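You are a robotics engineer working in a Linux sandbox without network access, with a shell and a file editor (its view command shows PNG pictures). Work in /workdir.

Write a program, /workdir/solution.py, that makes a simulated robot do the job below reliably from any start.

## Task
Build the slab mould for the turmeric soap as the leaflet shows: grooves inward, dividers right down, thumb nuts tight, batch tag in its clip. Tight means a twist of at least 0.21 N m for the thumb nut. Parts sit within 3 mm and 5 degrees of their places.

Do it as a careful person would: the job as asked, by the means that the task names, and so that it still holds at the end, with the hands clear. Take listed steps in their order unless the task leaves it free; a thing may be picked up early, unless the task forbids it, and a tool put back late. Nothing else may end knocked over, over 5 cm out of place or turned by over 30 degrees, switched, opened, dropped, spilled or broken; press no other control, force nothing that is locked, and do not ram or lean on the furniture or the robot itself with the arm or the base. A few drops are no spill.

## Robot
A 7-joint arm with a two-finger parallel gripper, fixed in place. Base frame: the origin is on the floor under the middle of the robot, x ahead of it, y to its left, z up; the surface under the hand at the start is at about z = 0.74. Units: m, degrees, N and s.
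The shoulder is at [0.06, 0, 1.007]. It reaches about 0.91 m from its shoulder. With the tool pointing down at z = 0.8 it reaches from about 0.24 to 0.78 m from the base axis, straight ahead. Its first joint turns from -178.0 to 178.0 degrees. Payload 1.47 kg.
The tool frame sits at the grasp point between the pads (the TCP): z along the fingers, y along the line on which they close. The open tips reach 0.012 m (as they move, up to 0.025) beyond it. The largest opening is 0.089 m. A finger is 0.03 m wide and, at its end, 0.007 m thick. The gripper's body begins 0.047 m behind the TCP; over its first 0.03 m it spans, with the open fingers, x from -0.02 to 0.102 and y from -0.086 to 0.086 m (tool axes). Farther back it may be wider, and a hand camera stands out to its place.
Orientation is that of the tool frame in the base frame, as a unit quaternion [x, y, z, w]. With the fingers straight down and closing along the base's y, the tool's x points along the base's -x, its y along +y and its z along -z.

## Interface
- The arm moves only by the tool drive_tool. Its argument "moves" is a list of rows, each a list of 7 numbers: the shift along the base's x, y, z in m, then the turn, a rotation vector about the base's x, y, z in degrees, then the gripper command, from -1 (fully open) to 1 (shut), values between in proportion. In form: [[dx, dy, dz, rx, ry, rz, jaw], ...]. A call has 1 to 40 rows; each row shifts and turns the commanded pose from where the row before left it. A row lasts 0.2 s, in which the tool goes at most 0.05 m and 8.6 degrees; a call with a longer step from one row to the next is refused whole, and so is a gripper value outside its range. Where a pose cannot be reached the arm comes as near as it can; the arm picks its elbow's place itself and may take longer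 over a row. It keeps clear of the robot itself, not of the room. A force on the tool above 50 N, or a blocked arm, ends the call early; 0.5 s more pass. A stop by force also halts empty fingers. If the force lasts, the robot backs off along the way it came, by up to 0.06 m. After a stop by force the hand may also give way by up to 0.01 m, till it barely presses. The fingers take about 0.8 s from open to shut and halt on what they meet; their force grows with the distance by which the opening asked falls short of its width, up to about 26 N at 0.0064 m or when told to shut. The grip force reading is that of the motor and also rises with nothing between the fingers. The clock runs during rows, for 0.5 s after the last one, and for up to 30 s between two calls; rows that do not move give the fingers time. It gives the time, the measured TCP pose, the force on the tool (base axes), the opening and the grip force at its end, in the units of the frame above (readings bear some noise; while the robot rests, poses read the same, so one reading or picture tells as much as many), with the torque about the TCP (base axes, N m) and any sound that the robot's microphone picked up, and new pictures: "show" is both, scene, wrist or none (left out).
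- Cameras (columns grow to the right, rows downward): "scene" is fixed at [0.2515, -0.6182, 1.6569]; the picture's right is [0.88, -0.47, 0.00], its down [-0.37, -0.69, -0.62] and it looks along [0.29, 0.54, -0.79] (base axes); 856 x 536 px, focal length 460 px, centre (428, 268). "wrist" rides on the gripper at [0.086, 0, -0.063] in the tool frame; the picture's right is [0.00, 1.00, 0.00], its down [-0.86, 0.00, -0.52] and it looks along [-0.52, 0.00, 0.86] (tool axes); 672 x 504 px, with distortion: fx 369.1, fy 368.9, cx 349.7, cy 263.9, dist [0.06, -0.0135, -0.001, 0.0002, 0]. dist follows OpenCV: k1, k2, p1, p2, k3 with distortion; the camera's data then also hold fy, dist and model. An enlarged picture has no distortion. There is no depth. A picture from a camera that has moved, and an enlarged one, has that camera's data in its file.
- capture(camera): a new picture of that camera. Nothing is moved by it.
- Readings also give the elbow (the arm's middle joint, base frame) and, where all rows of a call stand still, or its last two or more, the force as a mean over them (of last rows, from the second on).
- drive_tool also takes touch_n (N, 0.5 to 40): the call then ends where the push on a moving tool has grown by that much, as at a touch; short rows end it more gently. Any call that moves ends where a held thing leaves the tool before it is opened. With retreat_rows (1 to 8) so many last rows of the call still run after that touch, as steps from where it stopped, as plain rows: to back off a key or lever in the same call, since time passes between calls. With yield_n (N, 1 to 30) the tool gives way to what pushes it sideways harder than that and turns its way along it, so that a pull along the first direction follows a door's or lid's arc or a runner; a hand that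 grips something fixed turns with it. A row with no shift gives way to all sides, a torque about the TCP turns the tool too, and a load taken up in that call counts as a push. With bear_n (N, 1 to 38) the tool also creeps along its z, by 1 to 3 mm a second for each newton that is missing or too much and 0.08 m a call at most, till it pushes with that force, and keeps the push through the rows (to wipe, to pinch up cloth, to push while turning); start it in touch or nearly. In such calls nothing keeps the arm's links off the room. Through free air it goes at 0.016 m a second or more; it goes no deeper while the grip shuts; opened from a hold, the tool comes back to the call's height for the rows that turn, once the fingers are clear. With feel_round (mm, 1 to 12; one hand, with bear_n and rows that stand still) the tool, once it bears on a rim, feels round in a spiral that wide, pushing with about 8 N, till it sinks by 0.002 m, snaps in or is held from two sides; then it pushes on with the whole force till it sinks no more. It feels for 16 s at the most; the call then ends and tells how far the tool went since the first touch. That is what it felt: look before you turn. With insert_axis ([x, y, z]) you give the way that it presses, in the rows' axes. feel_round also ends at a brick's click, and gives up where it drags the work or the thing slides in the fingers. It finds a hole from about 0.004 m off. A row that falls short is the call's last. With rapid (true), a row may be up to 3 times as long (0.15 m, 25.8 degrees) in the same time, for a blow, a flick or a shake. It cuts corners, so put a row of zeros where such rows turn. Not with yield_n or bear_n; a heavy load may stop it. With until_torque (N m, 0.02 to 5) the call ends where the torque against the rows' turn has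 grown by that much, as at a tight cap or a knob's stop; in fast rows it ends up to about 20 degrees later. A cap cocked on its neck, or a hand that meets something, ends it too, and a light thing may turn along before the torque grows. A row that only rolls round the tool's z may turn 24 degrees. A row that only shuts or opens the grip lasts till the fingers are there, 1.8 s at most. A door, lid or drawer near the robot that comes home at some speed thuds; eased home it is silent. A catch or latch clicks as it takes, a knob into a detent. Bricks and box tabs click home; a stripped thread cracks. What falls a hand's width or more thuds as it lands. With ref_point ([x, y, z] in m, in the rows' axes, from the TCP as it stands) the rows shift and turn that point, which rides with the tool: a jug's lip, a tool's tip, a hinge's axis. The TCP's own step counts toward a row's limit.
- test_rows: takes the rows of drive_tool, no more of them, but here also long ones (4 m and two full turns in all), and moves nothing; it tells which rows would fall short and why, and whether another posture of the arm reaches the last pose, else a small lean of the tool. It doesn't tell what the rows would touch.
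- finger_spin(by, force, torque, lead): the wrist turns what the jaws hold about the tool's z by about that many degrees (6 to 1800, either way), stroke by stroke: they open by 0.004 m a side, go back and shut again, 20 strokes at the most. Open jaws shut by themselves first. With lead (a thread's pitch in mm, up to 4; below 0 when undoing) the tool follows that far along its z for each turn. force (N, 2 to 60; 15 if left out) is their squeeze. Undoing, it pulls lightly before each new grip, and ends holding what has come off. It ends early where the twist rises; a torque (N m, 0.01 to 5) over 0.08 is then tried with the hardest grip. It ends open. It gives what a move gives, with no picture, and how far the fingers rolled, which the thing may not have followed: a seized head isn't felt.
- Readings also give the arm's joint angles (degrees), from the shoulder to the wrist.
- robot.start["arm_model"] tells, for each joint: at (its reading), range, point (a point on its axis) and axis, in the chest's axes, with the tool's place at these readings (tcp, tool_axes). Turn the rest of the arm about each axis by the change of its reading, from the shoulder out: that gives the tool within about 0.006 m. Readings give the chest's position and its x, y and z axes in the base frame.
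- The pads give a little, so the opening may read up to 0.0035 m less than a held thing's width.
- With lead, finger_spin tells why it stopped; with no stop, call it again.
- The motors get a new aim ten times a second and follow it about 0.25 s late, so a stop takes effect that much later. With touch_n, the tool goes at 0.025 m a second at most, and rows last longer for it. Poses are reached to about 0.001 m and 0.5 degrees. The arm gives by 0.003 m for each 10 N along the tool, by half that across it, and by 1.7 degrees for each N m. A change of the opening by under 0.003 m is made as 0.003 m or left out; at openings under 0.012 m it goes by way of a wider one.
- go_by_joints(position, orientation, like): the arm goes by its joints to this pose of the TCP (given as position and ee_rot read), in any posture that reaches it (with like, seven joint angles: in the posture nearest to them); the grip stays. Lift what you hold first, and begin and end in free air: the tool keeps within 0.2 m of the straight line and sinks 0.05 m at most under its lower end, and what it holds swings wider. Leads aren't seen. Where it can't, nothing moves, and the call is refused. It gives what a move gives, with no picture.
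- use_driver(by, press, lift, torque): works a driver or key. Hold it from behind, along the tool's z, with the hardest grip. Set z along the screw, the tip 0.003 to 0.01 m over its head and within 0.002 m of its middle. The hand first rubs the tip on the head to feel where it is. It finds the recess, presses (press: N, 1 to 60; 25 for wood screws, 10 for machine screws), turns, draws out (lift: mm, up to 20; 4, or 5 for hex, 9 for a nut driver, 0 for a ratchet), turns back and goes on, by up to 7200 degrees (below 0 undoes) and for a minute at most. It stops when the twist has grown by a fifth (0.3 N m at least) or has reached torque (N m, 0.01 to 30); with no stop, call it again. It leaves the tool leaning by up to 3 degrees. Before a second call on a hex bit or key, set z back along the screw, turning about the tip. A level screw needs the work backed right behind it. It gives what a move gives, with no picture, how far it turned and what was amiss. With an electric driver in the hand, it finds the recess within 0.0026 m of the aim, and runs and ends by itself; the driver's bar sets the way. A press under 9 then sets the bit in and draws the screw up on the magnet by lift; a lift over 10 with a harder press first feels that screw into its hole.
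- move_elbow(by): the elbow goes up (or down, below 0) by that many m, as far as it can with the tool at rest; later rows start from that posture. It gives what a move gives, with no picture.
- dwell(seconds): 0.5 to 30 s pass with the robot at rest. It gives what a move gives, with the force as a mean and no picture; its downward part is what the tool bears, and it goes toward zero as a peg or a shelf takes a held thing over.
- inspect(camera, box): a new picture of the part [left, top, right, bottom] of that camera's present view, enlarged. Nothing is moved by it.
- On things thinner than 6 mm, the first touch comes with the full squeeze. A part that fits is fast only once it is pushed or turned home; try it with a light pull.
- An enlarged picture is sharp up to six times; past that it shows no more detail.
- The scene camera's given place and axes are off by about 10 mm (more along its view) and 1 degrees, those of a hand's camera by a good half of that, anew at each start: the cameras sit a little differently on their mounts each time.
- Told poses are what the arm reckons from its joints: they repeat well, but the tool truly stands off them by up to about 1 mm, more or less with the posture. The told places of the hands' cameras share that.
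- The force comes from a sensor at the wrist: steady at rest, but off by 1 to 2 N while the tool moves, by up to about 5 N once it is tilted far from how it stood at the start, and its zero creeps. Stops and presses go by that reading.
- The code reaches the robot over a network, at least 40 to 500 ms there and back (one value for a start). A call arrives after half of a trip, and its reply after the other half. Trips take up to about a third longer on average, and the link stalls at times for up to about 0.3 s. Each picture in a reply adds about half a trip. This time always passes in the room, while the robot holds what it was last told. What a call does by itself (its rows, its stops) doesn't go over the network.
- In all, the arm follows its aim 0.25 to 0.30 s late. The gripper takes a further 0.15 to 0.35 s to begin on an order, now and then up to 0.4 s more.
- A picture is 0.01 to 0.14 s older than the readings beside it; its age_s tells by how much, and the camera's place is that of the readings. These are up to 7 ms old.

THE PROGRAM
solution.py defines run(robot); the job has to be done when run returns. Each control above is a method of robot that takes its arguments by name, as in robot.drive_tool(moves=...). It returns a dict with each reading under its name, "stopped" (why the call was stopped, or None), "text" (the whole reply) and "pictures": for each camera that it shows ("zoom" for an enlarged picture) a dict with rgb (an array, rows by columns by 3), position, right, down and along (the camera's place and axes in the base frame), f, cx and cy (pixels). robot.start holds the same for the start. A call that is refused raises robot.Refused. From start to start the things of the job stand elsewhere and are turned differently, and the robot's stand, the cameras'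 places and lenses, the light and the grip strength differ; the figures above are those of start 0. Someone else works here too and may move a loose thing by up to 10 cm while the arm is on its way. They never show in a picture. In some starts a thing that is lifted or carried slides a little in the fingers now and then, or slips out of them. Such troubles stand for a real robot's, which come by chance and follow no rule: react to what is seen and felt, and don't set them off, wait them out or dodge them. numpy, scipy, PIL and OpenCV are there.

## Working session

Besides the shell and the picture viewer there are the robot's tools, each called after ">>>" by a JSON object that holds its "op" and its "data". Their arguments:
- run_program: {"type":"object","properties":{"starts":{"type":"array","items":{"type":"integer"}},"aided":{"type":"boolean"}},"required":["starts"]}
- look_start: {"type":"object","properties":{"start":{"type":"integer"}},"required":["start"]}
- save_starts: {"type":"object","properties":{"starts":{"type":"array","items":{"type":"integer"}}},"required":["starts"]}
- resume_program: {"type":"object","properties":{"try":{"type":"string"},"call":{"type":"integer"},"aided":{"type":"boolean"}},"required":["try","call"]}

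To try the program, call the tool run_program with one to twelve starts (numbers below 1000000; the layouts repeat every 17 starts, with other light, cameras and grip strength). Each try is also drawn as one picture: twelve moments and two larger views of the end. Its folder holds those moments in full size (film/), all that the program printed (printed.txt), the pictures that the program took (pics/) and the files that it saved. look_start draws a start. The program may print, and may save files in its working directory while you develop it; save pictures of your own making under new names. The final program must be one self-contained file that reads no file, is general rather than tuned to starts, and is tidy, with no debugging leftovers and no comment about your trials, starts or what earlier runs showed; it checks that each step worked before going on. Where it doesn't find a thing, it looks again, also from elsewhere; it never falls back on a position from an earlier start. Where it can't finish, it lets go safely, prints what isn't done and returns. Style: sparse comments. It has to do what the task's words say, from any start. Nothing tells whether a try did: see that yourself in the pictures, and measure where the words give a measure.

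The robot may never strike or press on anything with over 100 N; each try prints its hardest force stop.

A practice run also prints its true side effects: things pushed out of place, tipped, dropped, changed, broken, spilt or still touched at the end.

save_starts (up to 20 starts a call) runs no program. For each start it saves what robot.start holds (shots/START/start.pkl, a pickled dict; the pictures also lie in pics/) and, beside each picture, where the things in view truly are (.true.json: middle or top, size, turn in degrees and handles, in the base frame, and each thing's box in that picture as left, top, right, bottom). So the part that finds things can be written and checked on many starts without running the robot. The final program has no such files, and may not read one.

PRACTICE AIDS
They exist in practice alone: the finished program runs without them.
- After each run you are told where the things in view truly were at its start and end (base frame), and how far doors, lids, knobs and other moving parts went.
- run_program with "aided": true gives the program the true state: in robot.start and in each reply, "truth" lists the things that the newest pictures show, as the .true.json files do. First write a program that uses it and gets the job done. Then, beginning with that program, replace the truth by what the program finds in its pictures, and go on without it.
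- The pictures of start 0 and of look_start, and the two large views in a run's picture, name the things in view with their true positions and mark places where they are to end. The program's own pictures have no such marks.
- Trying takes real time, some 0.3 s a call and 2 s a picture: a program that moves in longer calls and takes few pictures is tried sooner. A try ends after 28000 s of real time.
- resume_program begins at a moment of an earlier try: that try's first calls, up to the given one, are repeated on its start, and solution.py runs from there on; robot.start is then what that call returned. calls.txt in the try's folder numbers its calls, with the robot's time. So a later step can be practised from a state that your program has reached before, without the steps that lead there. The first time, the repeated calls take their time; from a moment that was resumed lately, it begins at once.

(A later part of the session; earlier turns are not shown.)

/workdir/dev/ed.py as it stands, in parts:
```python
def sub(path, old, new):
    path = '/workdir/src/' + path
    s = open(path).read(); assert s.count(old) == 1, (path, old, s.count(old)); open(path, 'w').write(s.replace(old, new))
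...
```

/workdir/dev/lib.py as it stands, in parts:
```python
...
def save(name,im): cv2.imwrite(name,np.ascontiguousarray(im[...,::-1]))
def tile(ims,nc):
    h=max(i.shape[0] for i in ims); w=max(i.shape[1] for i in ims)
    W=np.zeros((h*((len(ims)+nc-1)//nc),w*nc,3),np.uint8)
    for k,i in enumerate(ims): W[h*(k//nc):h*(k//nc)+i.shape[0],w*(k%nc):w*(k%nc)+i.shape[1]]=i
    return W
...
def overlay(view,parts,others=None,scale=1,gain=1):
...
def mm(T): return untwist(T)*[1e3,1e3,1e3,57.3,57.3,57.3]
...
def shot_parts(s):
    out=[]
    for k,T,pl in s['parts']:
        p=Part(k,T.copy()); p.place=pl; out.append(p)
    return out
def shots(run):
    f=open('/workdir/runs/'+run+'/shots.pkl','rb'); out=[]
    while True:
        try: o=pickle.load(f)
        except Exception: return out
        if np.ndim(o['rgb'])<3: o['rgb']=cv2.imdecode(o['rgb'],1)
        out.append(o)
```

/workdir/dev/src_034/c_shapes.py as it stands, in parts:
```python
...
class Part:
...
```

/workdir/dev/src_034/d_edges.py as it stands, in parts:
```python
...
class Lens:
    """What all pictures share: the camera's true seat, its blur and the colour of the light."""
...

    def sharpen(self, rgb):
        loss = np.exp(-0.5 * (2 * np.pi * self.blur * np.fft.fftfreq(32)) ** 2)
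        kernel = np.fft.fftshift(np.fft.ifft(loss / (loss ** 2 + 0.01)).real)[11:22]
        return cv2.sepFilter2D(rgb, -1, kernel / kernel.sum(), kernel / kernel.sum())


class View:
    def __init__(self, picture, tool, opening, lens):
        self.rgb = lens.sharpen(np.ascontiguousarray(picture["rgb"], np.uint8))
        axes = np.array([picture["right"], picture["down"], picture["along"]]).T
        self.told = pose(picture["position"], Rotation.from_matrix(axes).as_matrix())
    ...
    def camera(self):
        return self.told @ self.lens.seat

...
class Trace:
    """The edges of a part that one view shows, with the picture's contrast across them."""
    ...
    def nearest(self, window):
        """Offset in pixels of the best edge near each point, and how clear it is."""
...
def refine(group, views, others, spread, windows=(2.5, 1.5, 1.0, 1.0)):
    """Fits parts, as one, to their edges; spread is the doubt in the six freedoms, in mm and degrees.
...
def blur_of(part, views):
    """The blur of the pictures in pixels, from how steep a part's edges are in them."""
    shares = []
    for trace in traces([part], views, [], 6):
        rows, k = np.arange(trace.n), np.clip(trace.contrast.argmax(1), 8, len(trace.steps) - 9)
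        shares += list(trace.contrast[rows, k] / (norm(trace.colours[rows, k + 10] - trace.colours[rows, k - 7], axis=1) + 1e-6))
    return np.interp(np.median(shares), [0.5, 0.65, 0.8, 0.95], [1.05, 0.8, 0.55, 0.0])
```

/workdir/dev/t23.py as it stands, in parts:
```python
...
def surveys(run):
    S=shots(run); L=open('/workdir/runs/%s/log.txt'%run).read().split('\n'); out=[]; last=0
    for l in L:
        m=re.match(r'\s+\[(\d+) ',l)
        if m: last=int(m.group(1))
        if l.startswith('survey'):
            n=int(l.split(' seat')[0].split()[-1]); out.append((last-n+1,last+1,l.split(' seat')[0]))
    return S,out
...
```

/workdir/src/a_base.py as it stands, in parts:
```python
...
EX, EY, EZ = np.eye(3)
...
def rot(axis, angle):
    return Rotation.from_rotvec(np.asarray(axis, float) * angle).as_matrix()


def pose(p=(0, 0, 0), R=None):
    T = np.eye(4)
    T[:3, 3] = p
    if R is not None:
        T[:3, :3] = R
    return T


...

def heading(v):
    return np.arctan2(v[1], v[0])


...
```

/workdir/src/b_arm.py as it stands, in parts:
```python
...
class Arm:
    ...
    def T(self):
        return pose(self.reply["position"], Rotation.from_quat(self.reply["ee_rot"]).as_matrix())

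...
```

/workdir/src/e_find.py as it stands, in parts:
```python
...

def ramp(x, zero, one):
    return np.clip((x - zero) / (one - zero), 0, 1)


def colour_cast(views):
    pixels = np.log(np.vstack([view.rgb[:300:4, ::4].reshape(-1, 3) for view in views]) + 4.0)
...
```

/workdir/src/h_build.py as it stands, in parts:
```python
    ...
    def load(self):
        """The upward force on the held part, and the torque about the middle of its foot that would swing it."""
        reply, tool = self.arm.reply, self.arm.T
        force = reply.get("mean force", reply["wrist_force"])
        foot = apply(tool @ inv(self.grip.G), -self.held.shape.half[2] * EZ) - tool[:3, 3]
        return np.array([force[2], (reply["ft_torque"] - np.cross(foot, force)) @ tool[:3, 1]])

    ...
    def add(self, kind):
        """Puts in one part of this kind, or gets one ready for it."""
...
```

View /tmp/m.png

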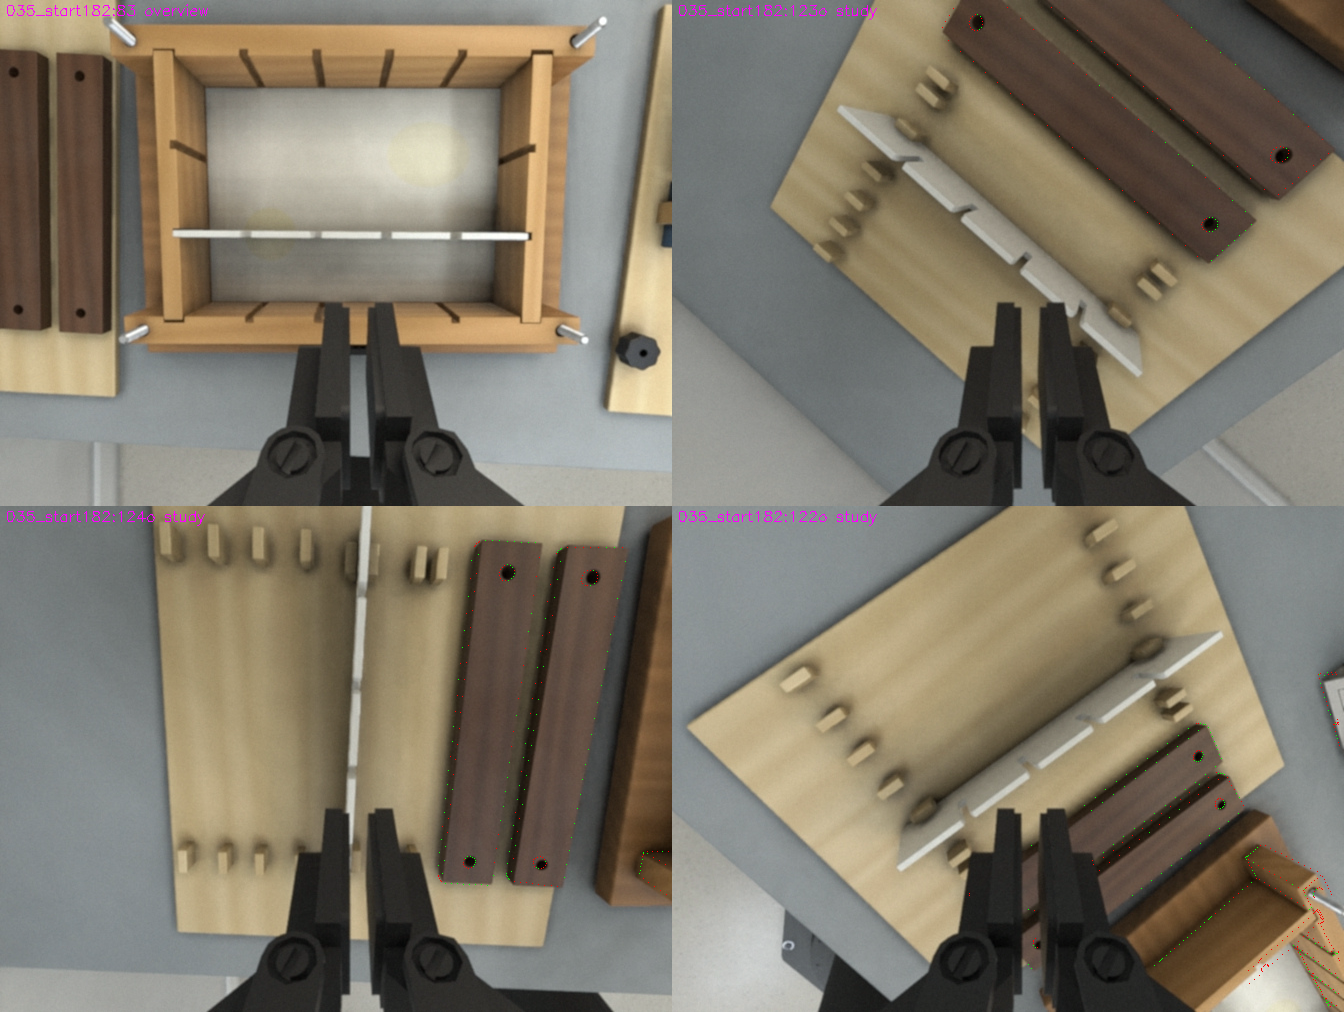

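```bash
cd /workdir/dev && cat lib.py; cat t23.py
```

```text
import sys, pickle, glob
sys.path.insert(0,'/workdir')
import numpy as np, cv2
VERB=[0]
def load(*names):
    g={'log':lambda *a: VERB[0] and print(*a),'mm':lambda T: g['untwist'](T)*[1e3,1e3,1e3,57.3,57.3,57.3]}
    fs=sorted(glob.glob('/workdir/src/*.py'))
    exec(compile(''.join(open(f).read() for f in fs),'allsrc','exec'),g)
    return g
globals().update(load())
np.set_printoptions(precision=2,suppress=True,linewidth=170)
def save(name,im): cv2.imwrite(name,np.ascontiguousarray(im[...,::-1]))
def tile(ims,nc):
    h=max(i.shape[0] for i in ims); w=max(i.shape[1] for i in ims)
    W=np.zeros((h*((len(ims)+nc-1)//nc),w*nc,3),np.uint8)
    for k,i in enumerate(ims): W[h*(k//nc):h*(k//nc)+i.shape[0],w*(k%nc):w*(k%nc)+i.shape[1]]=i
    return W
KIND={'long mould wall':'long wall','short mould wall':'short wall','mould base':'base'}
def truth_parts(tr):
    out=[]
    for t in tr:
        k=KIND.get(t['name'],t['name'])
        if k not in SHAPES: continue
        c=np.array(t['centre'],float); yaw=t['yaw']*DEG
        if k=='base': c[2]=0.76
        if k=='clamp bar': yaw+=np.pi/2
        p=Part(k,pose(c,rot(EZ,yaw))); p.tilt=t.get('tilt',0); p.true=p.T.copy(); out.append(p)
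    return out
def load_run(path):
    S=pickle.load(open(path+'/shots.pkl','rb')); lens=Lens()
    V={s['name']:View(s,s['T'],s['w'],lens) for s in S}
    parts=[]
    for s in S:
        for p in truth_parts(s['truth'] or []):
            if not any(q.kind==p.kind and np.linalg.norm(q.p-p.p)<0.005 for q in parts): parts.append(p)
    return V,parts,lens
def overlay(view,parts,others=None,scale=1,gain=1):
    im=cv2.resize(np.clip(view.rgb*gain,0,255).astype(np.uint8),None,fx=scale,fy=scale,interpolation=cv2.INTER_CUBIC)
    for p in parts:
        t=Trace(p,view,parts if others is None else others,3)
        if not t.n: continue
        o,c=t.nearest(1.0)
        for uv,oo,cc in zip(t.uv,o,c):
            q=(uv+.5)*scale-.5
            cv2.circle(im,(int(round(q[0])),int(round(q[1]))),1 if scale>1 else 0,(0,255,0) if cc>.3 and abs(oo)<1 else (255,0,0),-1)
    return im
def mm(T): return untwist(T)*[1e3,1e3,1e3,57.3,57.3,57.3]
def shot_view(s):
    lens=Lens(); lens.seat=s['seat']; return View(s,s['T'],s['w'],lens)
def shot_parts(s):
    out=[]
    for k,T,pl in s['parts']:
        p=Part(k,T.copy()); p.place=pl; out.append(p)
    return out
def shots(run):
    f=open('/workdir/runs/'+run+'/shots.pkl','rb'); out=[]
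    while True:
        try: o=pickle.load(f)
        except Exception: return out
        if np.ndim(o['rgb'])<3: o['rgb']=cv2.imdecode(o['rgb'],1)
        out.append(o)
"""offline: every survey after the first, redone with the present finder; RUN[:n]"""
from lib import *
import time,re
def surveys(run):
    S=shots(run); L=open('/workdir/runs/%s/log.txt'%run).read().split('\n'); out=[]; last=0
    for l in L:
        m=re.match(r'\s+\[(\d+) ',l)
        if m: last=int(m.group(1))
        if l.startswith('survey'):
            n=int(l.split(' seat')[0].split()[-1]); out.append((last-n+1,last+1,l.split(' seat')[0]))
    return S,out
def setup(S,a,b):
    lens=Lens(); lens.seat=S[a+1]['seat']; lens.cast=S[a+1]['cast']; mk=lambda s: View(s,s['T'],s['w'],lens)
    ps=shot_parts(S[a+1]); mould=[p for p in ps if p.place is not None or p.kind in('base','clip')]
    lens.blur=blur_of(shot_parts(S[9])[0],[mk(s) for s in S[:12] if s['name']=='begin'][-5:])
    k=a-1
    while k>0 and S[k]['name'] in('overview','search_base'): k-=1
    earlier=[p for p in shot_parts(S[k]) if p.place is None and p.kind not in('base','clip')]
    wanted={n:len(PLACES[n])-sum(p.kind==n for p in mould) for n in PLACES}
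    return [mk(s) for s in S[a:b]],mould,wanted,earlier
def tag(F): return ' '.join('%s%s%.0f'%(p.kind[0],p.kind.split()[1][0],p.support*100) for p in F)
if __name__=='__main__':
  VERB[0]='-v' in sys.argv
  for arg in [a for a in sys.argv[1:] if a[0]!='-']:
    run,*which=arg.split(':'); S,ss=surveys(run)
    for n,(a,b,line) in enumerate(ss):
        if (which and str(n) not in which[0].split(',')) or not n: continue
        V,mould,wanted,earlier=setup(S,a,b)
        if '-l' in sys.argv: print(run,n,a,b,line,'| want',sum(wanted.values())); continue
        t=time.time(); F=find_parts(V[:10],mould,wanted,earlier); n1=len(F); k=10
        while k<min(len(V),16) and (len(F)<sum(wanted.values()) or min(p.support for p in F)<SURE): k+=3; F=find_parts(V[:k],mould,wanted,F)
        old=line.split()[1:-1]
        print(run,n,'shots %d-%d'%(a,b),'want',sum(wanted.values()),'was',len(old),[o for o in old if int(o[2:])<83],'now',n1,len(F),tag([p for p in F if p.support<SURE]),'%.0fs'%(time.time()-t),flush=True)
        if which:
            for p in F:
                if p.T[2,2]<0.995 or p.p[2]>0.79: print('    ',p.kind,p.p*1e3,p.T[2,:3],'%.2f'%p.support)
```

```bash
cd /workdir/dev && cat > t35.py <<'E'
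from t23 import *
run=sys.argv[1]; S,ss=surveys(run)
print([(a,b) for a,b,_ in ss])
a,b,_=ss[0]
first=[s for s in S[:12] if s['name']=='begin'][-5:]
k=next(i for i,s in enumerate(S) if len(s['parts'])>5)
ps=shot_parts(S[k]); 
lens=Lens(); lens.seat=S[k]['seat']; lens.cast=S[k]['cast']
print('blur',blur_of(ps[0],[View(s,s['T'],s['w'],lens) for s in first]))
for blur in (0,0.8,1.05,1.3,1.5):
    lens.blur=blur; V=[View(s,s['T'],s['w'],lens) for s in S[a:a+12]]
    out=[]
    for p in ps[2:]:
        q=Part(p.kind,p.T); out.append(refine([q],V,[o for o in ps if o is not p],[2,2,2,3,3,3])[0])
    print(blur,np.round(np.array(out)*100), np.mean(out))
lens.blur=1.05; V=[View(s,s['T'],s['w'],lens) for s in S[a:a+12]]
for v in V:
    tr=[Trace(p,v,ps,4) for p in ps]; tr=[t for t in tr if t.n]
    o,c=np.hstack([t.nearest(1.5) for t in tr]); J=np.vstack([t.by_seat for t in tr]); uv=np.vstack([t.uv for t in tr]); N=np.vstack([t.normal for t in tr])
    m=c>.3
    rad=((uv-v.centre)*N).sum(1)
    A=np.c_[J[:,3:],rad]
    w=np.ones(len(o))*m
    for _ in range(5):
        x=np.linalg.lstsq(A*w[:,None],o*w,rcond=None)[0]; r=o-A@x; w=m/(1+r**2)
    print(len(o),'clear %.2f'%m.mean(),'mad %.2f -> %.2f'%(np.median(abs(o[m])),np.median(abs(r[m]))),x[:3]*57.3,'scale %.4f'%x[3])
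E
python t35.py 035_start182; python t35.py 035_start173
```

```text
[(8, 23), (34, 46), (83, 122), (138, 174)]
blur 0.9799758672714234
0 [83. 75. 80. 78. 75. 73. 79. 66. 79. 73. 73. 69. 77. 73. 75. 67. 61.] 0.7395308279360405
0.8 [86. 81. 83. 82. 80. 81. 80. 77. 79. 77. 78. 75. 79. 77. 77. 72. 71.] 0.7857664457469365
1.05 [87. 87. 85. 85. 84. 86. 83. 82. 79. 81. 82. 80. 83. 82. 81. 80. 79.] 0.8279471538112205
1.3 [88. 87. 88. 85. 86. 87. 85. 82. 83. 82. 83. 81. 84. 84. 82. 81. 83.] 0.8421341611308865
1.5 [87. 86. 88. 84. 83. 86. 84. 81. 84. 80. 81. 81. 84. 83. 81. 81. 83.] 0.8345903741904659
430 clear 0.99 mad 0.36 -> 0.36 [ 0.   -0.01 -0.04] scale 0.0000
1309 clear 0.96 mad 0.78 -> 0.68 [-0.02  0.04 -0.1 ] scale 0.0008
1873 clear 0.99 mad 0.41 -> 0.37 [-0.05  0.02 -0.07] scale -0.0014
1037 clear 0.99 mad 0.43 -> 0.43 [ 0.04  0.05 -0.12] scale -0.0002
907 clear 1.00 mad 0.51 -> 0.34 [ 0.04 -0.01 -0.07] scale -0.0003
1684 clear 1.00 mad 0.48 -> 0.40 [ 0.06 -0.    0.01] scale -0.0012
1266 clear 1.00 mad 0.45 -> 0.39 [ 0.03  0.04 -0.04] scale -0.0003
1600 clear 0.99 mad 0.35 -> 0.36 [ 0.04 -0.    0.05] scale -0.0001
1058 clear 0.99 mad 0.78 -> 0.68 [-0.08  0.04  0.02] scale -0.0006
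1035 clear 1.00 mad 0.32 -> 0.31 [-0.03 -0.02  0.05] scale 0.0011
1421 clear 0.99 mad 0.30 -> 0.32 [-0.02 -0.   -0.04] scale 0.0008
995 clear 1.00 mad 0.31 -> 0.25 [0.08 0.   0.01] scale -0.0007
[(8, 20)]
blur 0.9232959230740866
0 [93. 88. 89. 91. 90. 90. 90. 88. 88. 84. 86. 81. 84. 84. 83. 80. 82.] 0.8640869796959734
0.8 [94. 90. 91. 92. 91. 90. 91. 91. 90. 88. 87. 86. 86. 86. 86. 85. 84.] 0.8879187081582829
1.05 [95. 92. 92. 92. 92. 91. 92. 91. 90. 90. 89. 89. 88. 88. 89. 89. 88.] 0.9042050148303362
1.3 [95. 93. 92. 92. 92. 91. 92. 91. 90. 90. 88. 89. 87. 88. 88. 88. 87.] 0.9030692001442271
1.5 [95. 92. 92. 92. 92. 91. 92. 91. 88. 89. 88. 88. 86. 88. 88. 87. 87.] 0.8963392780720777
646 clear 1.00 mad 0.26 -> 0.24 [-0.01  0.01  0.  ] scale 0.0009
1410 clear 1.00 mad 0.31 -> 0.31 [-0.   -0.01  0.01] scale 0.0001
1851 clear 1.00 mad 0.28 -> 0.27 [-0.    0.    0.01] scale -0.0009
1302 clear 1.00 mad 0.33 -> 0.31 [ 0.    0.03 -0.03] scale -0.0014
1248 clear 1.00 mad 0.28 -> 0.26 [-0.    0.02 -0.01] scale -0.0000
1514 clear 1.00 mad 0.25 -> 0.25 [-0.02 -0.02 -0.  ] scale -0.0002
1099 clear 1.00 mad 0.32 -> 0.30 [0.02 0.03 0.02] scale 0.0002
1480 clear 1.00 mad 0.28 -> 0.25 [ 0.01 -0.03  0.04] scale 0.0002
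1086 clear 1.00 mad 0.28 -> 0.26 [-0.01 -0.01  0.05] scale 0.0000
1104 clear 1.00 mad 0.28 -> 0.27 [-0.02 -0.01  0.01] scale -0.0004
1524 clear 1.00 mad 0.31 -> 0.30 [-0.01  0.01  0.  ] scale -0.0015
1108 clear 1.00 mad 0.27 -> 0.24 [ 0.01  0.03 -0.01] scale -0.0007
```

```bash
cd /workdir/dev && cat > t36.py <<'E'
from t23 import *
import os
seen=set()
for d in sorted(glob.glob('/workdir/runs/03[1-5]_*'),reverse=True):
    run=d.split('/')[-1]; st=run.split('start')[1]
    if st in seen or not os.path.exists(d+'/shots.pkl'): continue
    f=open(d+'/shots.pkl','rb'); S=[]
    try:
        for i in range(30):
            o=pickle.load(f); o['rgb']=cv2.imdecode(o['rgb'],1) if np.ndim(o['rgb'])<3 else o['rgb']; S.append(o)
    except Exception: pass
    first=[s for s in S[:12] if s['name']=='begin'][-5:]
    k=next((i for i,s in enumerate(S) if len(s['parts'])>5),None)
    if not first or k is None: continue
    seen.add(st)
    ps=shot_parts(S[k]); lens=Lens(); lens.seat=S[k]['seat']; lens.cast=S[k]['cast']
    est=blur_of(ps[0],[View(s,s['T'],s['w'],lens) for s in first])
    res=[]
    for blur in (0,0.5,0.7,0.9,1.1,1.3,1.5):
        lens.blur=blur; V=[View(s,s['T'],s['w'],lens) for s in S[:k] if s['name']=='survey']
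        res.append(np.mean([refine([Part(p.kind,p.T)],V,[o for o in ps if o is not p],[2,2,2,3,3,3],(1.5,1))[0] for p in ps[2::2]]))
    print(run,'est %.2f'%est,np.round(np.array(res)*100,1),flush=True)
E
timeout 570 python t36.py | sort -k3
```

```text
035_start181 est 0.00 [92.  93.2 93.8 94.1 93.5 92.9 91.8]
033_start177 est 0.00 [92.6 93.6 94.1 94.4 94.  93.2 91.7]
034_start180 est 0.00 [92.7 93.8 94.3 94.3 94.2 93.5 91.9]
034_start184 est 0.00 [93.  93.8 94.4 94.6 94.2 93.9 92.7]
035_start179 est 0.01 [92.2 93.5 94.3 94.5 94.1 93.7 92.5]
032_start155 est 0.17 [91.9 93.3 94.1 94.3 93.6 93.  91.9]
031_start4 est 0.17 [92.  93.5 94.4 94.7 94.2 93.8 92.7]
035_start189 est 0.20 [90.  91.9 92.9 93.4 93.2 92.7 91.4]
032_start134 est 0.47 [90.  91.5 92.2 92.6 92.6 92.2 91.4]
033_start176 est 0.49 [91.1 92.5 93.2 93.7 93.5 93.4 92.4]
034_start187 est 0.50 [90.8 92.1 92.9 93.2 93.2 92.5 91.1]
035_start172 est 0.52 [89.6 91.4 92.4 92.7 93.1 92.6 91.4]
034_start186 est 0.56 [86.4 90.  91.6 91.9 92.5 91.9 90.3]
035_start174 est 0.56 [90.2 91.6 92.5 93.  93.1 92.6 91.8]
034_start194 est 0.59 [90.4 92.  93.  93.5 93.6 93.  91.4]
035_start183 est 0.61 [90.  91.7 92.9 93.4 93.5 93.2 92.1]
033_start171 est 0.63 [90.2 91.8 92.6 92.8 93.1 92.4 91.1]
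035_start185 est 0.67 [88.1 89.6 90.6 91.  91.8 91.1 89.8]
035_start175 est 0.70 [86.5 88.  89.4 90.  91.1 90.7 89.4]
033_start178 est 0.71 [88.9 90.4 91.2 91.8 92.5 91.8 90.3]
035_start173 est 0.92 [86.9 87.9 88.9 89.3 90.8 90.2 89.6]
035_start182 est 0.98 [75.9 77.6 79.  80.1 83.9 84.4 83.8]
033_start170 est 0.99 [84.2 85.3 86.3 87.  88.5 88.  87.1]
```

```bash
cd /workdir/dev && python - <<'E'
from lib import *
S=shots('035_start182'); k=next(i for i,s in enumerate(S) if len(s['parts'])>5); ps=shot_parts(S[k])
lens=Lens(); lens.seat=S[k]['seat']; lens.blur=1.3
ims=[overlay(View(S[i],S[i]['T'],S[i]['w'],lens),ps) for i in (9,16,18,19)]
save('/tmp/m.png',tile(ims,2))
E
```

```text
(no output)
```

View /tmp/m.png

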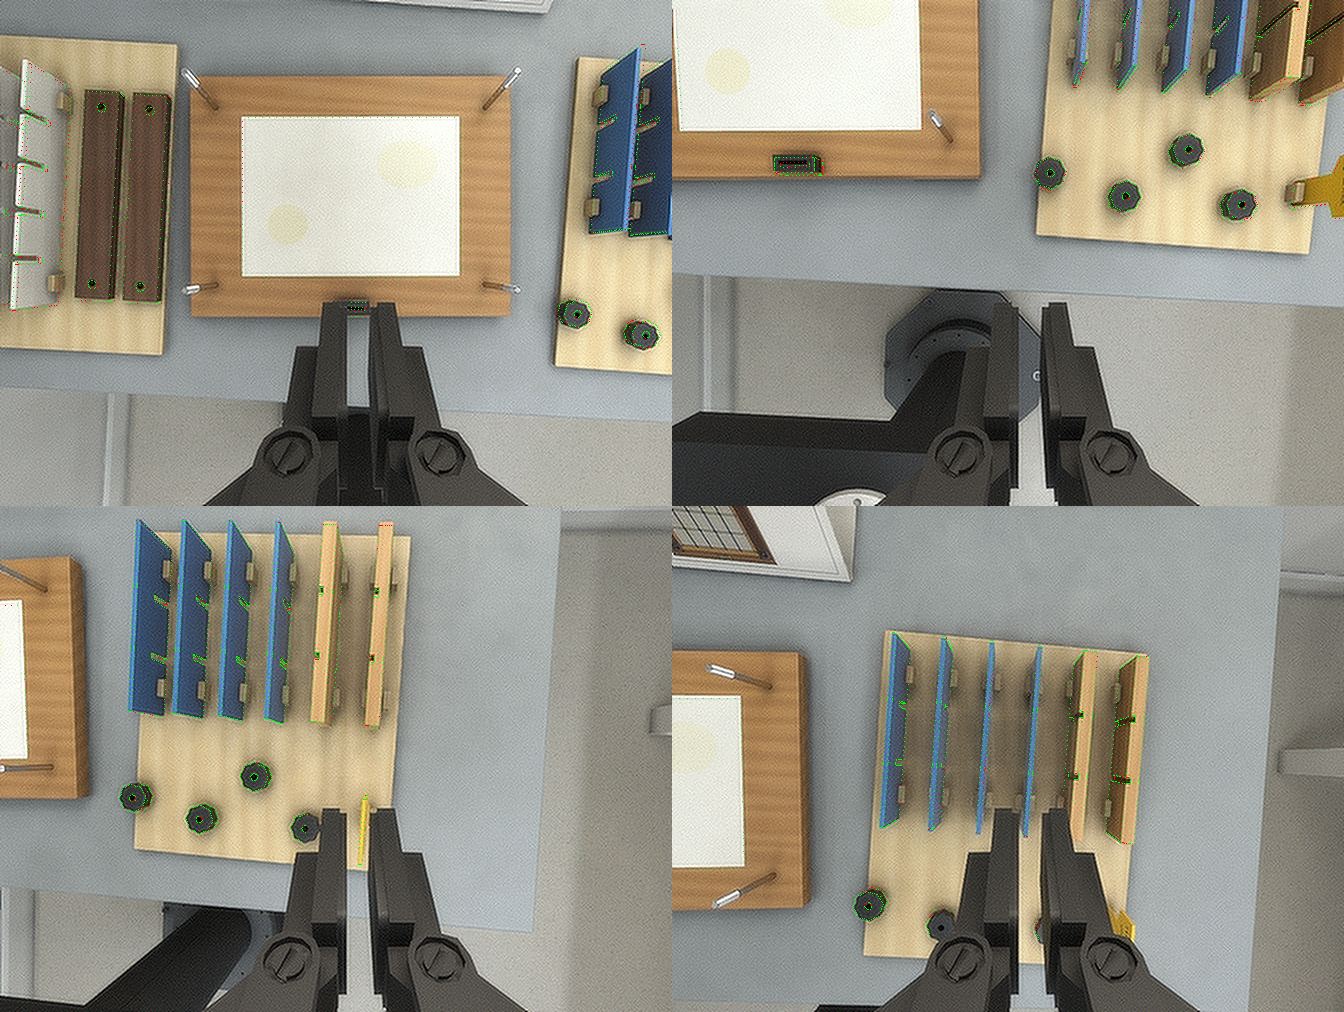

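```bash
cd /workdir/dev && cat > t37.py <<'E'
from t23 import *
import os
def sharpen(self,rgb):
    loss = np.exp(-0.5 * (2 * np.pi * self.blur * np.fft.fftfreq(32)) ** 2)
    kernel = np.fft.fftshift(np.fft.ifft(loss / (loss ** 2 + self.nsr)).real)[16-self.half:17+self.half]
    kernel/=kernel.sum()
    lin=(rgb/np.float32(255))**self.gamma
    out=cv2.sepFilter2D(lin,-1,kernel,kernel)
    return (np.clip(out,0,1)**(1/self.gamma)*255+.5).astype(np.uint8)
Lens.sharpen=sharpen
for run in sys.argv[1:]:
    f=open('/workdir/runs/'+run+'/shots.pkl','rb'); S=[]
    for i in range(30):
        o=pickle.load(f); o['rgb']=cv2.imdecode(o['rgb'],1); S.append(o)
    k=next((i for i,s in enumerate(S) if len(s['parts'])>5),None)
    ps=shot_parts(S[k]); lens=Lens(); lens.seat=S[k]['seat']; lens.cast=S[k]['cast']
    for gamma,nsr,half in ((1,.01,5),(1,.01,10),(1,.04,8),(2.2,.01,10),(2.2,.04,8)):
        lens.gamma,lens.nsr,lens.half=gamma,nsr,half
        res=[];fal=[]
        for blur in (0,0.7,1.0,1.3,1.6):
            lens.blur=blur; V=[View(s,s['T'],s['w'],lens) for s in S[:k] if s['name']=='survey']
            res.append(np.mean([refine([Part(p.kind,p.T)],V,[o for o in ps if o is not p],[2,2,2,3,3,3],(1.5,1))[0] for p in ps[2::2]]))
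            fal.append(np.mean([refine([Part(p.kind,p.T@pose([0.0,0.01,0.01],rot(EZ,.5)))],V,[],[2,2,2,3,3,3],(1.5,1))[0] for p in ps[2::2]]))
        print(run,gamma,nsr,half,np.round(np.array(res)*100,1),np.round(np.array(fal)*100,1),flush=True)
E
python t37.py 035_start182 033_start170 035_start175 035_start181
```

```text
035_start182 1 0.01 5 [75.9 79.  81.8 84.4 83.8] [31.3 49.1 64.8 66.7 62.5]
035_start182 1 0.01 10 [75.9 79.  81.7 85.  84.7] [31.3 49.4 63.8 70.7 70.2]
035_start182 1 0.04 8 [75.9 78.3 79.7 81.2 80.6] [31.3 43.1 48.7 51.2 51.2]
035_start182 2.2 0.01 10 [75.9 80.3 83.8 86.1 85.2] [31.3 50.  65.  71.5 70.7]
035_start182 2.2 0.04 8 [75.9 79.  81.1 81.6 80.2] [31.3 43.8 50.5 53.  51.9]
033_start170 1 0.01 5 [84.2 86.3 87.8 88.  86.9] [28.5 44.6 57.2 59.7 55.6]
033_start170 1 0.01 10 [84.2 86.4 87.8 88.5 88.2] [28.5 44.6 56.2 63.5 63.5]
033_start170 1 0.04 8 [84.2 86.1 86.9 87.1 86.3] [28.5 38.7 42.9 46.2 46. ]
033_start170 2.2 0.01 10 [84.2 88.3 90.7 90.9 89.9] [28.5 45.4 57.8 64.6 64.5]
033_start170 2.2 0.04 8 [84.2 87.2 88.4 87.4 85.2] [28.5 39.3 44.3 47.2 47. ]
035_start175 1 0.01 5 [86.5 89.4 90.6 90.7 88.9] [36.2 58.8 74.8 76.  70.8]
035_start175 1 0.01 10 [86.5 89.4 90.6 90.8 89.6] [36.2 58.8 73.9 78.6 76.6]
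035_start175 1 0.04 8 [86.5 88.9 89.5 89.1 87.9] [36.2 52.5 60.9 62.3 59.7]
035_start175 2.2 0.01 10 [86.5 90.5 91.7 91.4 90.2] [36.2 60.  74.4 79.3 77.3]
035_start175 2.2 0.04 8 [86.5 89.7 90.1 89.  87.2] [36.2 53.6 61.8 62.9 60.1]
035_start181 1 0.01 5 [92.  93.8 94.  92.9 91.3] [46.6 72.6 81.5 80.6 76. ]
035_start181 1 0.01 10 [92.  93.7 93.9 92.8 91.4] [46.6 72.5 81.1 82.3 79.7]
035_start181 1 0.04 8 [92.  93.5 93.3 92.2 90.9] [46.6 66.  70.8 70.1 66.9]
035_start181 2.2 0.01 10 [92.  93.5 94.2 93.  91.9] [46.6 72.8 81.7 82.6 79.7]
035_start181 2.2 0.04 8 [92.  93.4 93.4 92.3 90.6] [46.6 66.4 71.1 70.3 67.2]
```

```bash
cd /workdir/dev && cat > t37.py <<'E'
from t23 import *
import os
def sharpen(self,rgb):
    loss = np.exp(-0.5 * (2 * np.pi * self.blur * np.fft.fftfreq(32)) ** 2)
    kernel = np.fft.fftshift(np.fft.ifft(loss / (loss ** 2 + 0.01)).real)[6:27]
    kernel/=kernel.sum()
    raw=rgb/np.float32(255)
    out=np.clip(cv2.sepFilter2D(raw**2.2,-1,kernel,kernel),0,1)**(1/2.2)
    sm=cv2.GaussianBlur(raw,(0,0),1.0)
    g=norm(cv2.morphologyEx(sm,cv2.MORPH_GRADIENT,np.ones((self.k,self.k))),axis=2,keepdims=True)/(norm(sm,axis=2,keepdims=True)+0.15)
    w=np.clip((g-self.t0)/(self.t1-self.t0),0,1)
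    return ((raw+w*(out-raw))*255+.5).astype(np.uint8)
Lens.sharpen=sharpen
for run in sys.argv[1:]:
    f=open('/workdir/runs/'+run+'/shots.pkl','rb'); S=[]
    for i in range(30):
        o=pickle.load(f); o['rgb']=cv2.imdecode(o['rgb'],1); S.append(o)
    k=next((i for i,s in enumerate(S) if len(s['parts'])>5),None)
    ps=shot_parts(S[k]); lens=Lens(); lens.seat=S[k]['seat']; lens.cast=S[k]['cast']
    for lens.k,lens.t0,lens.t1 in ((3,.04,.1),(3,.06,.2),(3,.1,.3),(5,.1,.3),(5,.15,.5)):
        res=[];fal=[]
        for blur in (0.7,1.0,1.3):
            lens.blur=blur; V=[View(s,s['T'],s['w'],lens) for s in S[:k] if s['name']=='survey']
            res.append(np.mean([refine([Part(p.kind,p.T)],V,[o for o in ps if o is not p],[2,2,2,3,3,3],(1.5,1))[0] for p in ps[2::2]]))
            fal.append(np.mean([refine([Part(p.kind,p.T@pose([0.0,0.01,0.01],rot(EZ,.5)))],V,[],[2,2,2,3,3,3],(1.5,1))[0] for p in ps[2::2]]))
        print(run,lens.k,lens.t0,lens.t1,np.round(np.array(res)*100,1),np.round(np.array(fal)*100,1),flush=True)
E
python t37.py 035_start182 033_start170 035_start175 035_start181
```

```text
035_start182 3 0.04 0.1 [79.4 82.7 85.4] [38.2 44.6 47.6]
035_start182 3 0.06 0.2 [78.6 81.6 83.7] [35.8 40.5 42.7]
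035_start182 3 0.1 0.3 [77.9 80.3 81.8] [33.8 37.4 39.3]
035_start182 5 0.1 0.3 [79.1 82.4 85. ] [37.1 42.8 45.3]
035_start182 5 0.15 0.5 [78.3 80.9 82.7] [34.9 39.1 41.2]
033_start170 3 0.04 0.1 [87.7 90.1 90.4] [36.2 41.6 44.2]
033_start170 3 0.06 0.2 [87.3 89.4 89.9] [33.3 37.1 39.3]
033_start170 3 0.1 0.3 [86.6 88.5 89.1] [31.3 34.4 35.8]
033_start170 5 0.1 0.3 [87.5 89.7 90.1] [34.9 39.6 42.2]
033_start170 5 0.15 0.5 [86.9 88.8 89.3] [32.4 35.8 37.5]
035_start175 3 0.04 0.1 [90.3 91.4 91.3] [46.2 52.8 54.8]
035_start175 3 0.06 0.2 [89.8 91.  91. ] [42.9 47.5 49. ]
035_start175 3 0.1 0.3 [89.5 90.4 90.4] [40.8 44.1 45.2]
035_start175 5 0.1 0.3 [90.2 91.3 91.2] [44.5 50.7 52.3]
035_start175 5 0.15 0.5 [89.8 90.8 90.8] [41.8 46.4 47.8]
035_start181 3 0.04 0.1 [93.2 94.1 93.1] [59.2 62.8 63.1]
035_start181 3 0.06 0.2 [92.9 93.7 93. ] [56.  58.1 57.6]
035_start181 3 0.1 0.3 [92.7 93.4 92.9] [53.5 55.1 54.8]
035_start181 5 0.1 0.3 [93.2 94.  92.9] [58.5 61.6 60.9]
035_start181 5 0.15 0.5 [93.1 93.8 93. ] [55.5 58.  57.5]
```

```bash
cd /workdir/dev && cp -r ../src src_035 && cat ed.py && python - <<'E'
from ed import *
sub('d_edges','''    def sharpen(self, rgb):
        loss = np.exp(-0.5 * (2 * np.pi * self.blur * np.fft.fftfreq(32)) ** 2)
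        kernel = np.fft.fftshift(np.fft.ifft(loss / (loss ** 2 + 0.01)).real)[11:22]
        return cv2.sepFilter2D(rgb, -1, kernel / kernel.sum(), kernel / kernel.sum())
''','''    def sharpen(self, rgb):
        """Undoes the blur near edges; elsewhere that would only bring out the grain."""
        loss = np.exp(-0.5 * (2 * np.pi * self.blur * np.fft.fftfreq(32)) ** 2)
        kernel = np.fft.fftshift(np.fft.ifft(loss / (loss ** 2 + 0.01)).real)[6:27]
        raw = rgb / np.float32(255)
        sharp = np.clip(cv2.sepFilter2D(raw ** 2.2, -1, kernel / kernel.sum(), kernel / kernel.sum()), 0, 1) ** (1 / 2.2)
        smooth = cv2.GaussianBlur(raw, (0, 0), 1.0)
        step = norm(cv2.morphologyEx(smooth, cv2.MORPH_GRADIENT, np.ones((5, 5))), axis=2) / (norm(smooth, axis=2) + 0.15)
        return np.rint(255 * (raw + ramp(step, 0.1, 0.3)[..., None] * (sharp - raw))).astype(np.uint8)
''')
sub('d_edges','[1.05, 0.8, 0.55, 0.0]','[1.3, 1.0, 0.7, 0.0]')
sub('e_find','''def ramp(x, zero, one):
    return np.clip((x - zero) / (one - zero), 0, 1)


''','')
sub('a_base','''def heading(v):''','''def ramp(x, zero, one):
    return np.clip((x - zero) / (one - zero), 0, 1)


def heading(v):''')
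E
cat > t38.py <<'E'
from t23 import *
for run in sys.argv[1:]:
    f=open('/workdir/runs/'+run+'/shots.pkl','rb'); S=[]
    for i in range(30):
        o=pickle.load(f); o['rgb']=cv2.imdecode(o['rgb'],1); S.append(o)
    k=next((i for i,s in enumerate(S) if len(s['parts'])>5),None)
    ps=shot_parts(S[k]); lens=Lens(); lens.seat=S[k]['seat']; lens.cast=S[k]['cast']
    lens.blur=blur_of(ps[0],[View(s,s['T'],s['w'],lens) for s in S[:12] if s['name']=='begin'][-5:])
    V=[View(s,s['T'],s['w'],lens) for s in S[:k] if s['name']=='survey']
    for it in range(3):
        print(run,lens.blur,np.round([100*refine([p],V,ps,[2,2,2,3,3,3],(1.5,1))[0] for p in ps[2:]]))
        for v in V:
            G=[Part('frame',ps[0].T)]+[Part(p.kind,p.T) for p in ps]; G[0].T=v.camera@pose([0,0,.35]); b=G[0].T
            s=refine(G,[v],G[1:],[1,1,1,.15,.15,.15]); v.told=b@inv(G[0].T)@v.told
            if not it: print('   ',mm(inv(b)@G[0].T),'%.2f'%s[0])
E
python t38.py 035_start182 035_start175
```

```text
def sub(path, old, new):
    path = '/workdir/src/' + path
    s = open(path).read(); assert s.count(old) == 1, (path, old, s.count(old)); open(path, 'w').write(s.replace(old, new))
def span(path, start, end, new):
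    path = '/workdir/src/' + path
    s = open(path).read(); i = s.index(start); j = s.index(end, i) if end else len(s); open(path, 'w').write(s[:i] + new + s[j:])
035_start182 0.9799758672714234 [87. 85. 85. 84. 82. 85. 82. 80. 79. 81. 81. 78. 82. 80. 78. 78. 78.]
    [-0.96 -0.13 -0.19  0.08  0.03  0.36] 0.76
    [-0.23 -0.2   0.03  0.09  0.1   0.1 ] 0.86
    [-1.    0.09  1.29 -0.02 -0.13  0.2 ] 0.84
    [0.14 0.09 0.31 0.08 0.   0.07] 0.88
    [-0.08  0.62  0.54  0.05 -0.   -0.01] 0.84
    [-0.38  0.41 -0.29  0.05  0.05  0.08] 0.85
    [ 0.03  0.51  0.33  0.07  0.06 -0.08] 0.86
    [-0.31 -0.33 -0.2   0.01 -0.22 -0.25] 0.85
    [ 0.14 -0.3  -0.07  0.06 -0.06 -0.08] 0.90
    [ 0.04 -0.22 -0.22  0.05  0.02  0.03] 0.88
    [-0.    0.65  0.31  0.05  0.   -0.04] 0.90
035_start182 0.9799758672714234 [90. 89. 91. 90. 88. 90. 88. 82. 91. 84. 87. 84. 86. 85. 86. 85. 82.]
035_start182 0.9799758672714234 [91. 90. 92. 91. 90. 90. 89. 83. 93. 86. 87. 87. 87. 85. 87. 85. 83.]
035_start175 0.7017413854599 [91. 92. 90. 92. 90. 90. 90. 90. 90. 90. 89. 89. 88. 90. 89. 88. 87.]
    [ 0.21 -0.02  0.08 -0.01 -0.06 -0.05] 0.90
    [ 0.21  0.05 -0.26  0.07  0.08  0.  ] 0.92
    [ 0.33 -0.18 -0.62  0.07  0.03 -0.04] 0.91
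    [ 0.12 -0.16 -0.08  0.05  0.   -0.  ] 0.91
    [-0.15  0.06 -0.13  0.05 -0.02  0.02] 0.92
    [-0.11  0.3   0.05  0.05 -0.01  0.  ] 0.92
    [ 0.19  0.26  0.39 -0.    0.04  0.  ] 0.92
    [ 0.38  0.05  0.31  0.07 -0.03 -0.03] 0.91
    [-0.01  0.04  0.31 -0.08 -0.02 -0.02] 0.90
    [ 0.   -0.53  0.4  -0.02 -0.2  -0.05] 0.92
    [-0.19 -0.21  0.29 -0.08 -0.07 -0.01] 0.93
035_start175 0.7017413854599 [94. 94. 92. 95. 95. 92. 92. 91. 91. 92. 91. 91. 91. 92. 90. 91. 88.]
035_start175 0.7017413854599 [94. 94. 92. 95. 95. 92. 92. 91. 91. 92. 92. 91. 91. 92. 91. 91. 88.]Traceback (most recent call last):
  File "<stdin>", line 2, in <module>
  File "/workdir/dev/ed.py", line 3, in sub
    s = open(path).read(); assert s.count(old) == 1, (path, old, s.count(old)); open(path, 'w').write(s.replace(old, new))
        ~~~~^^^^^^
FileNotFoundError: [Errno 2] No such file or directory: '/workdir/src/d_edges'
```

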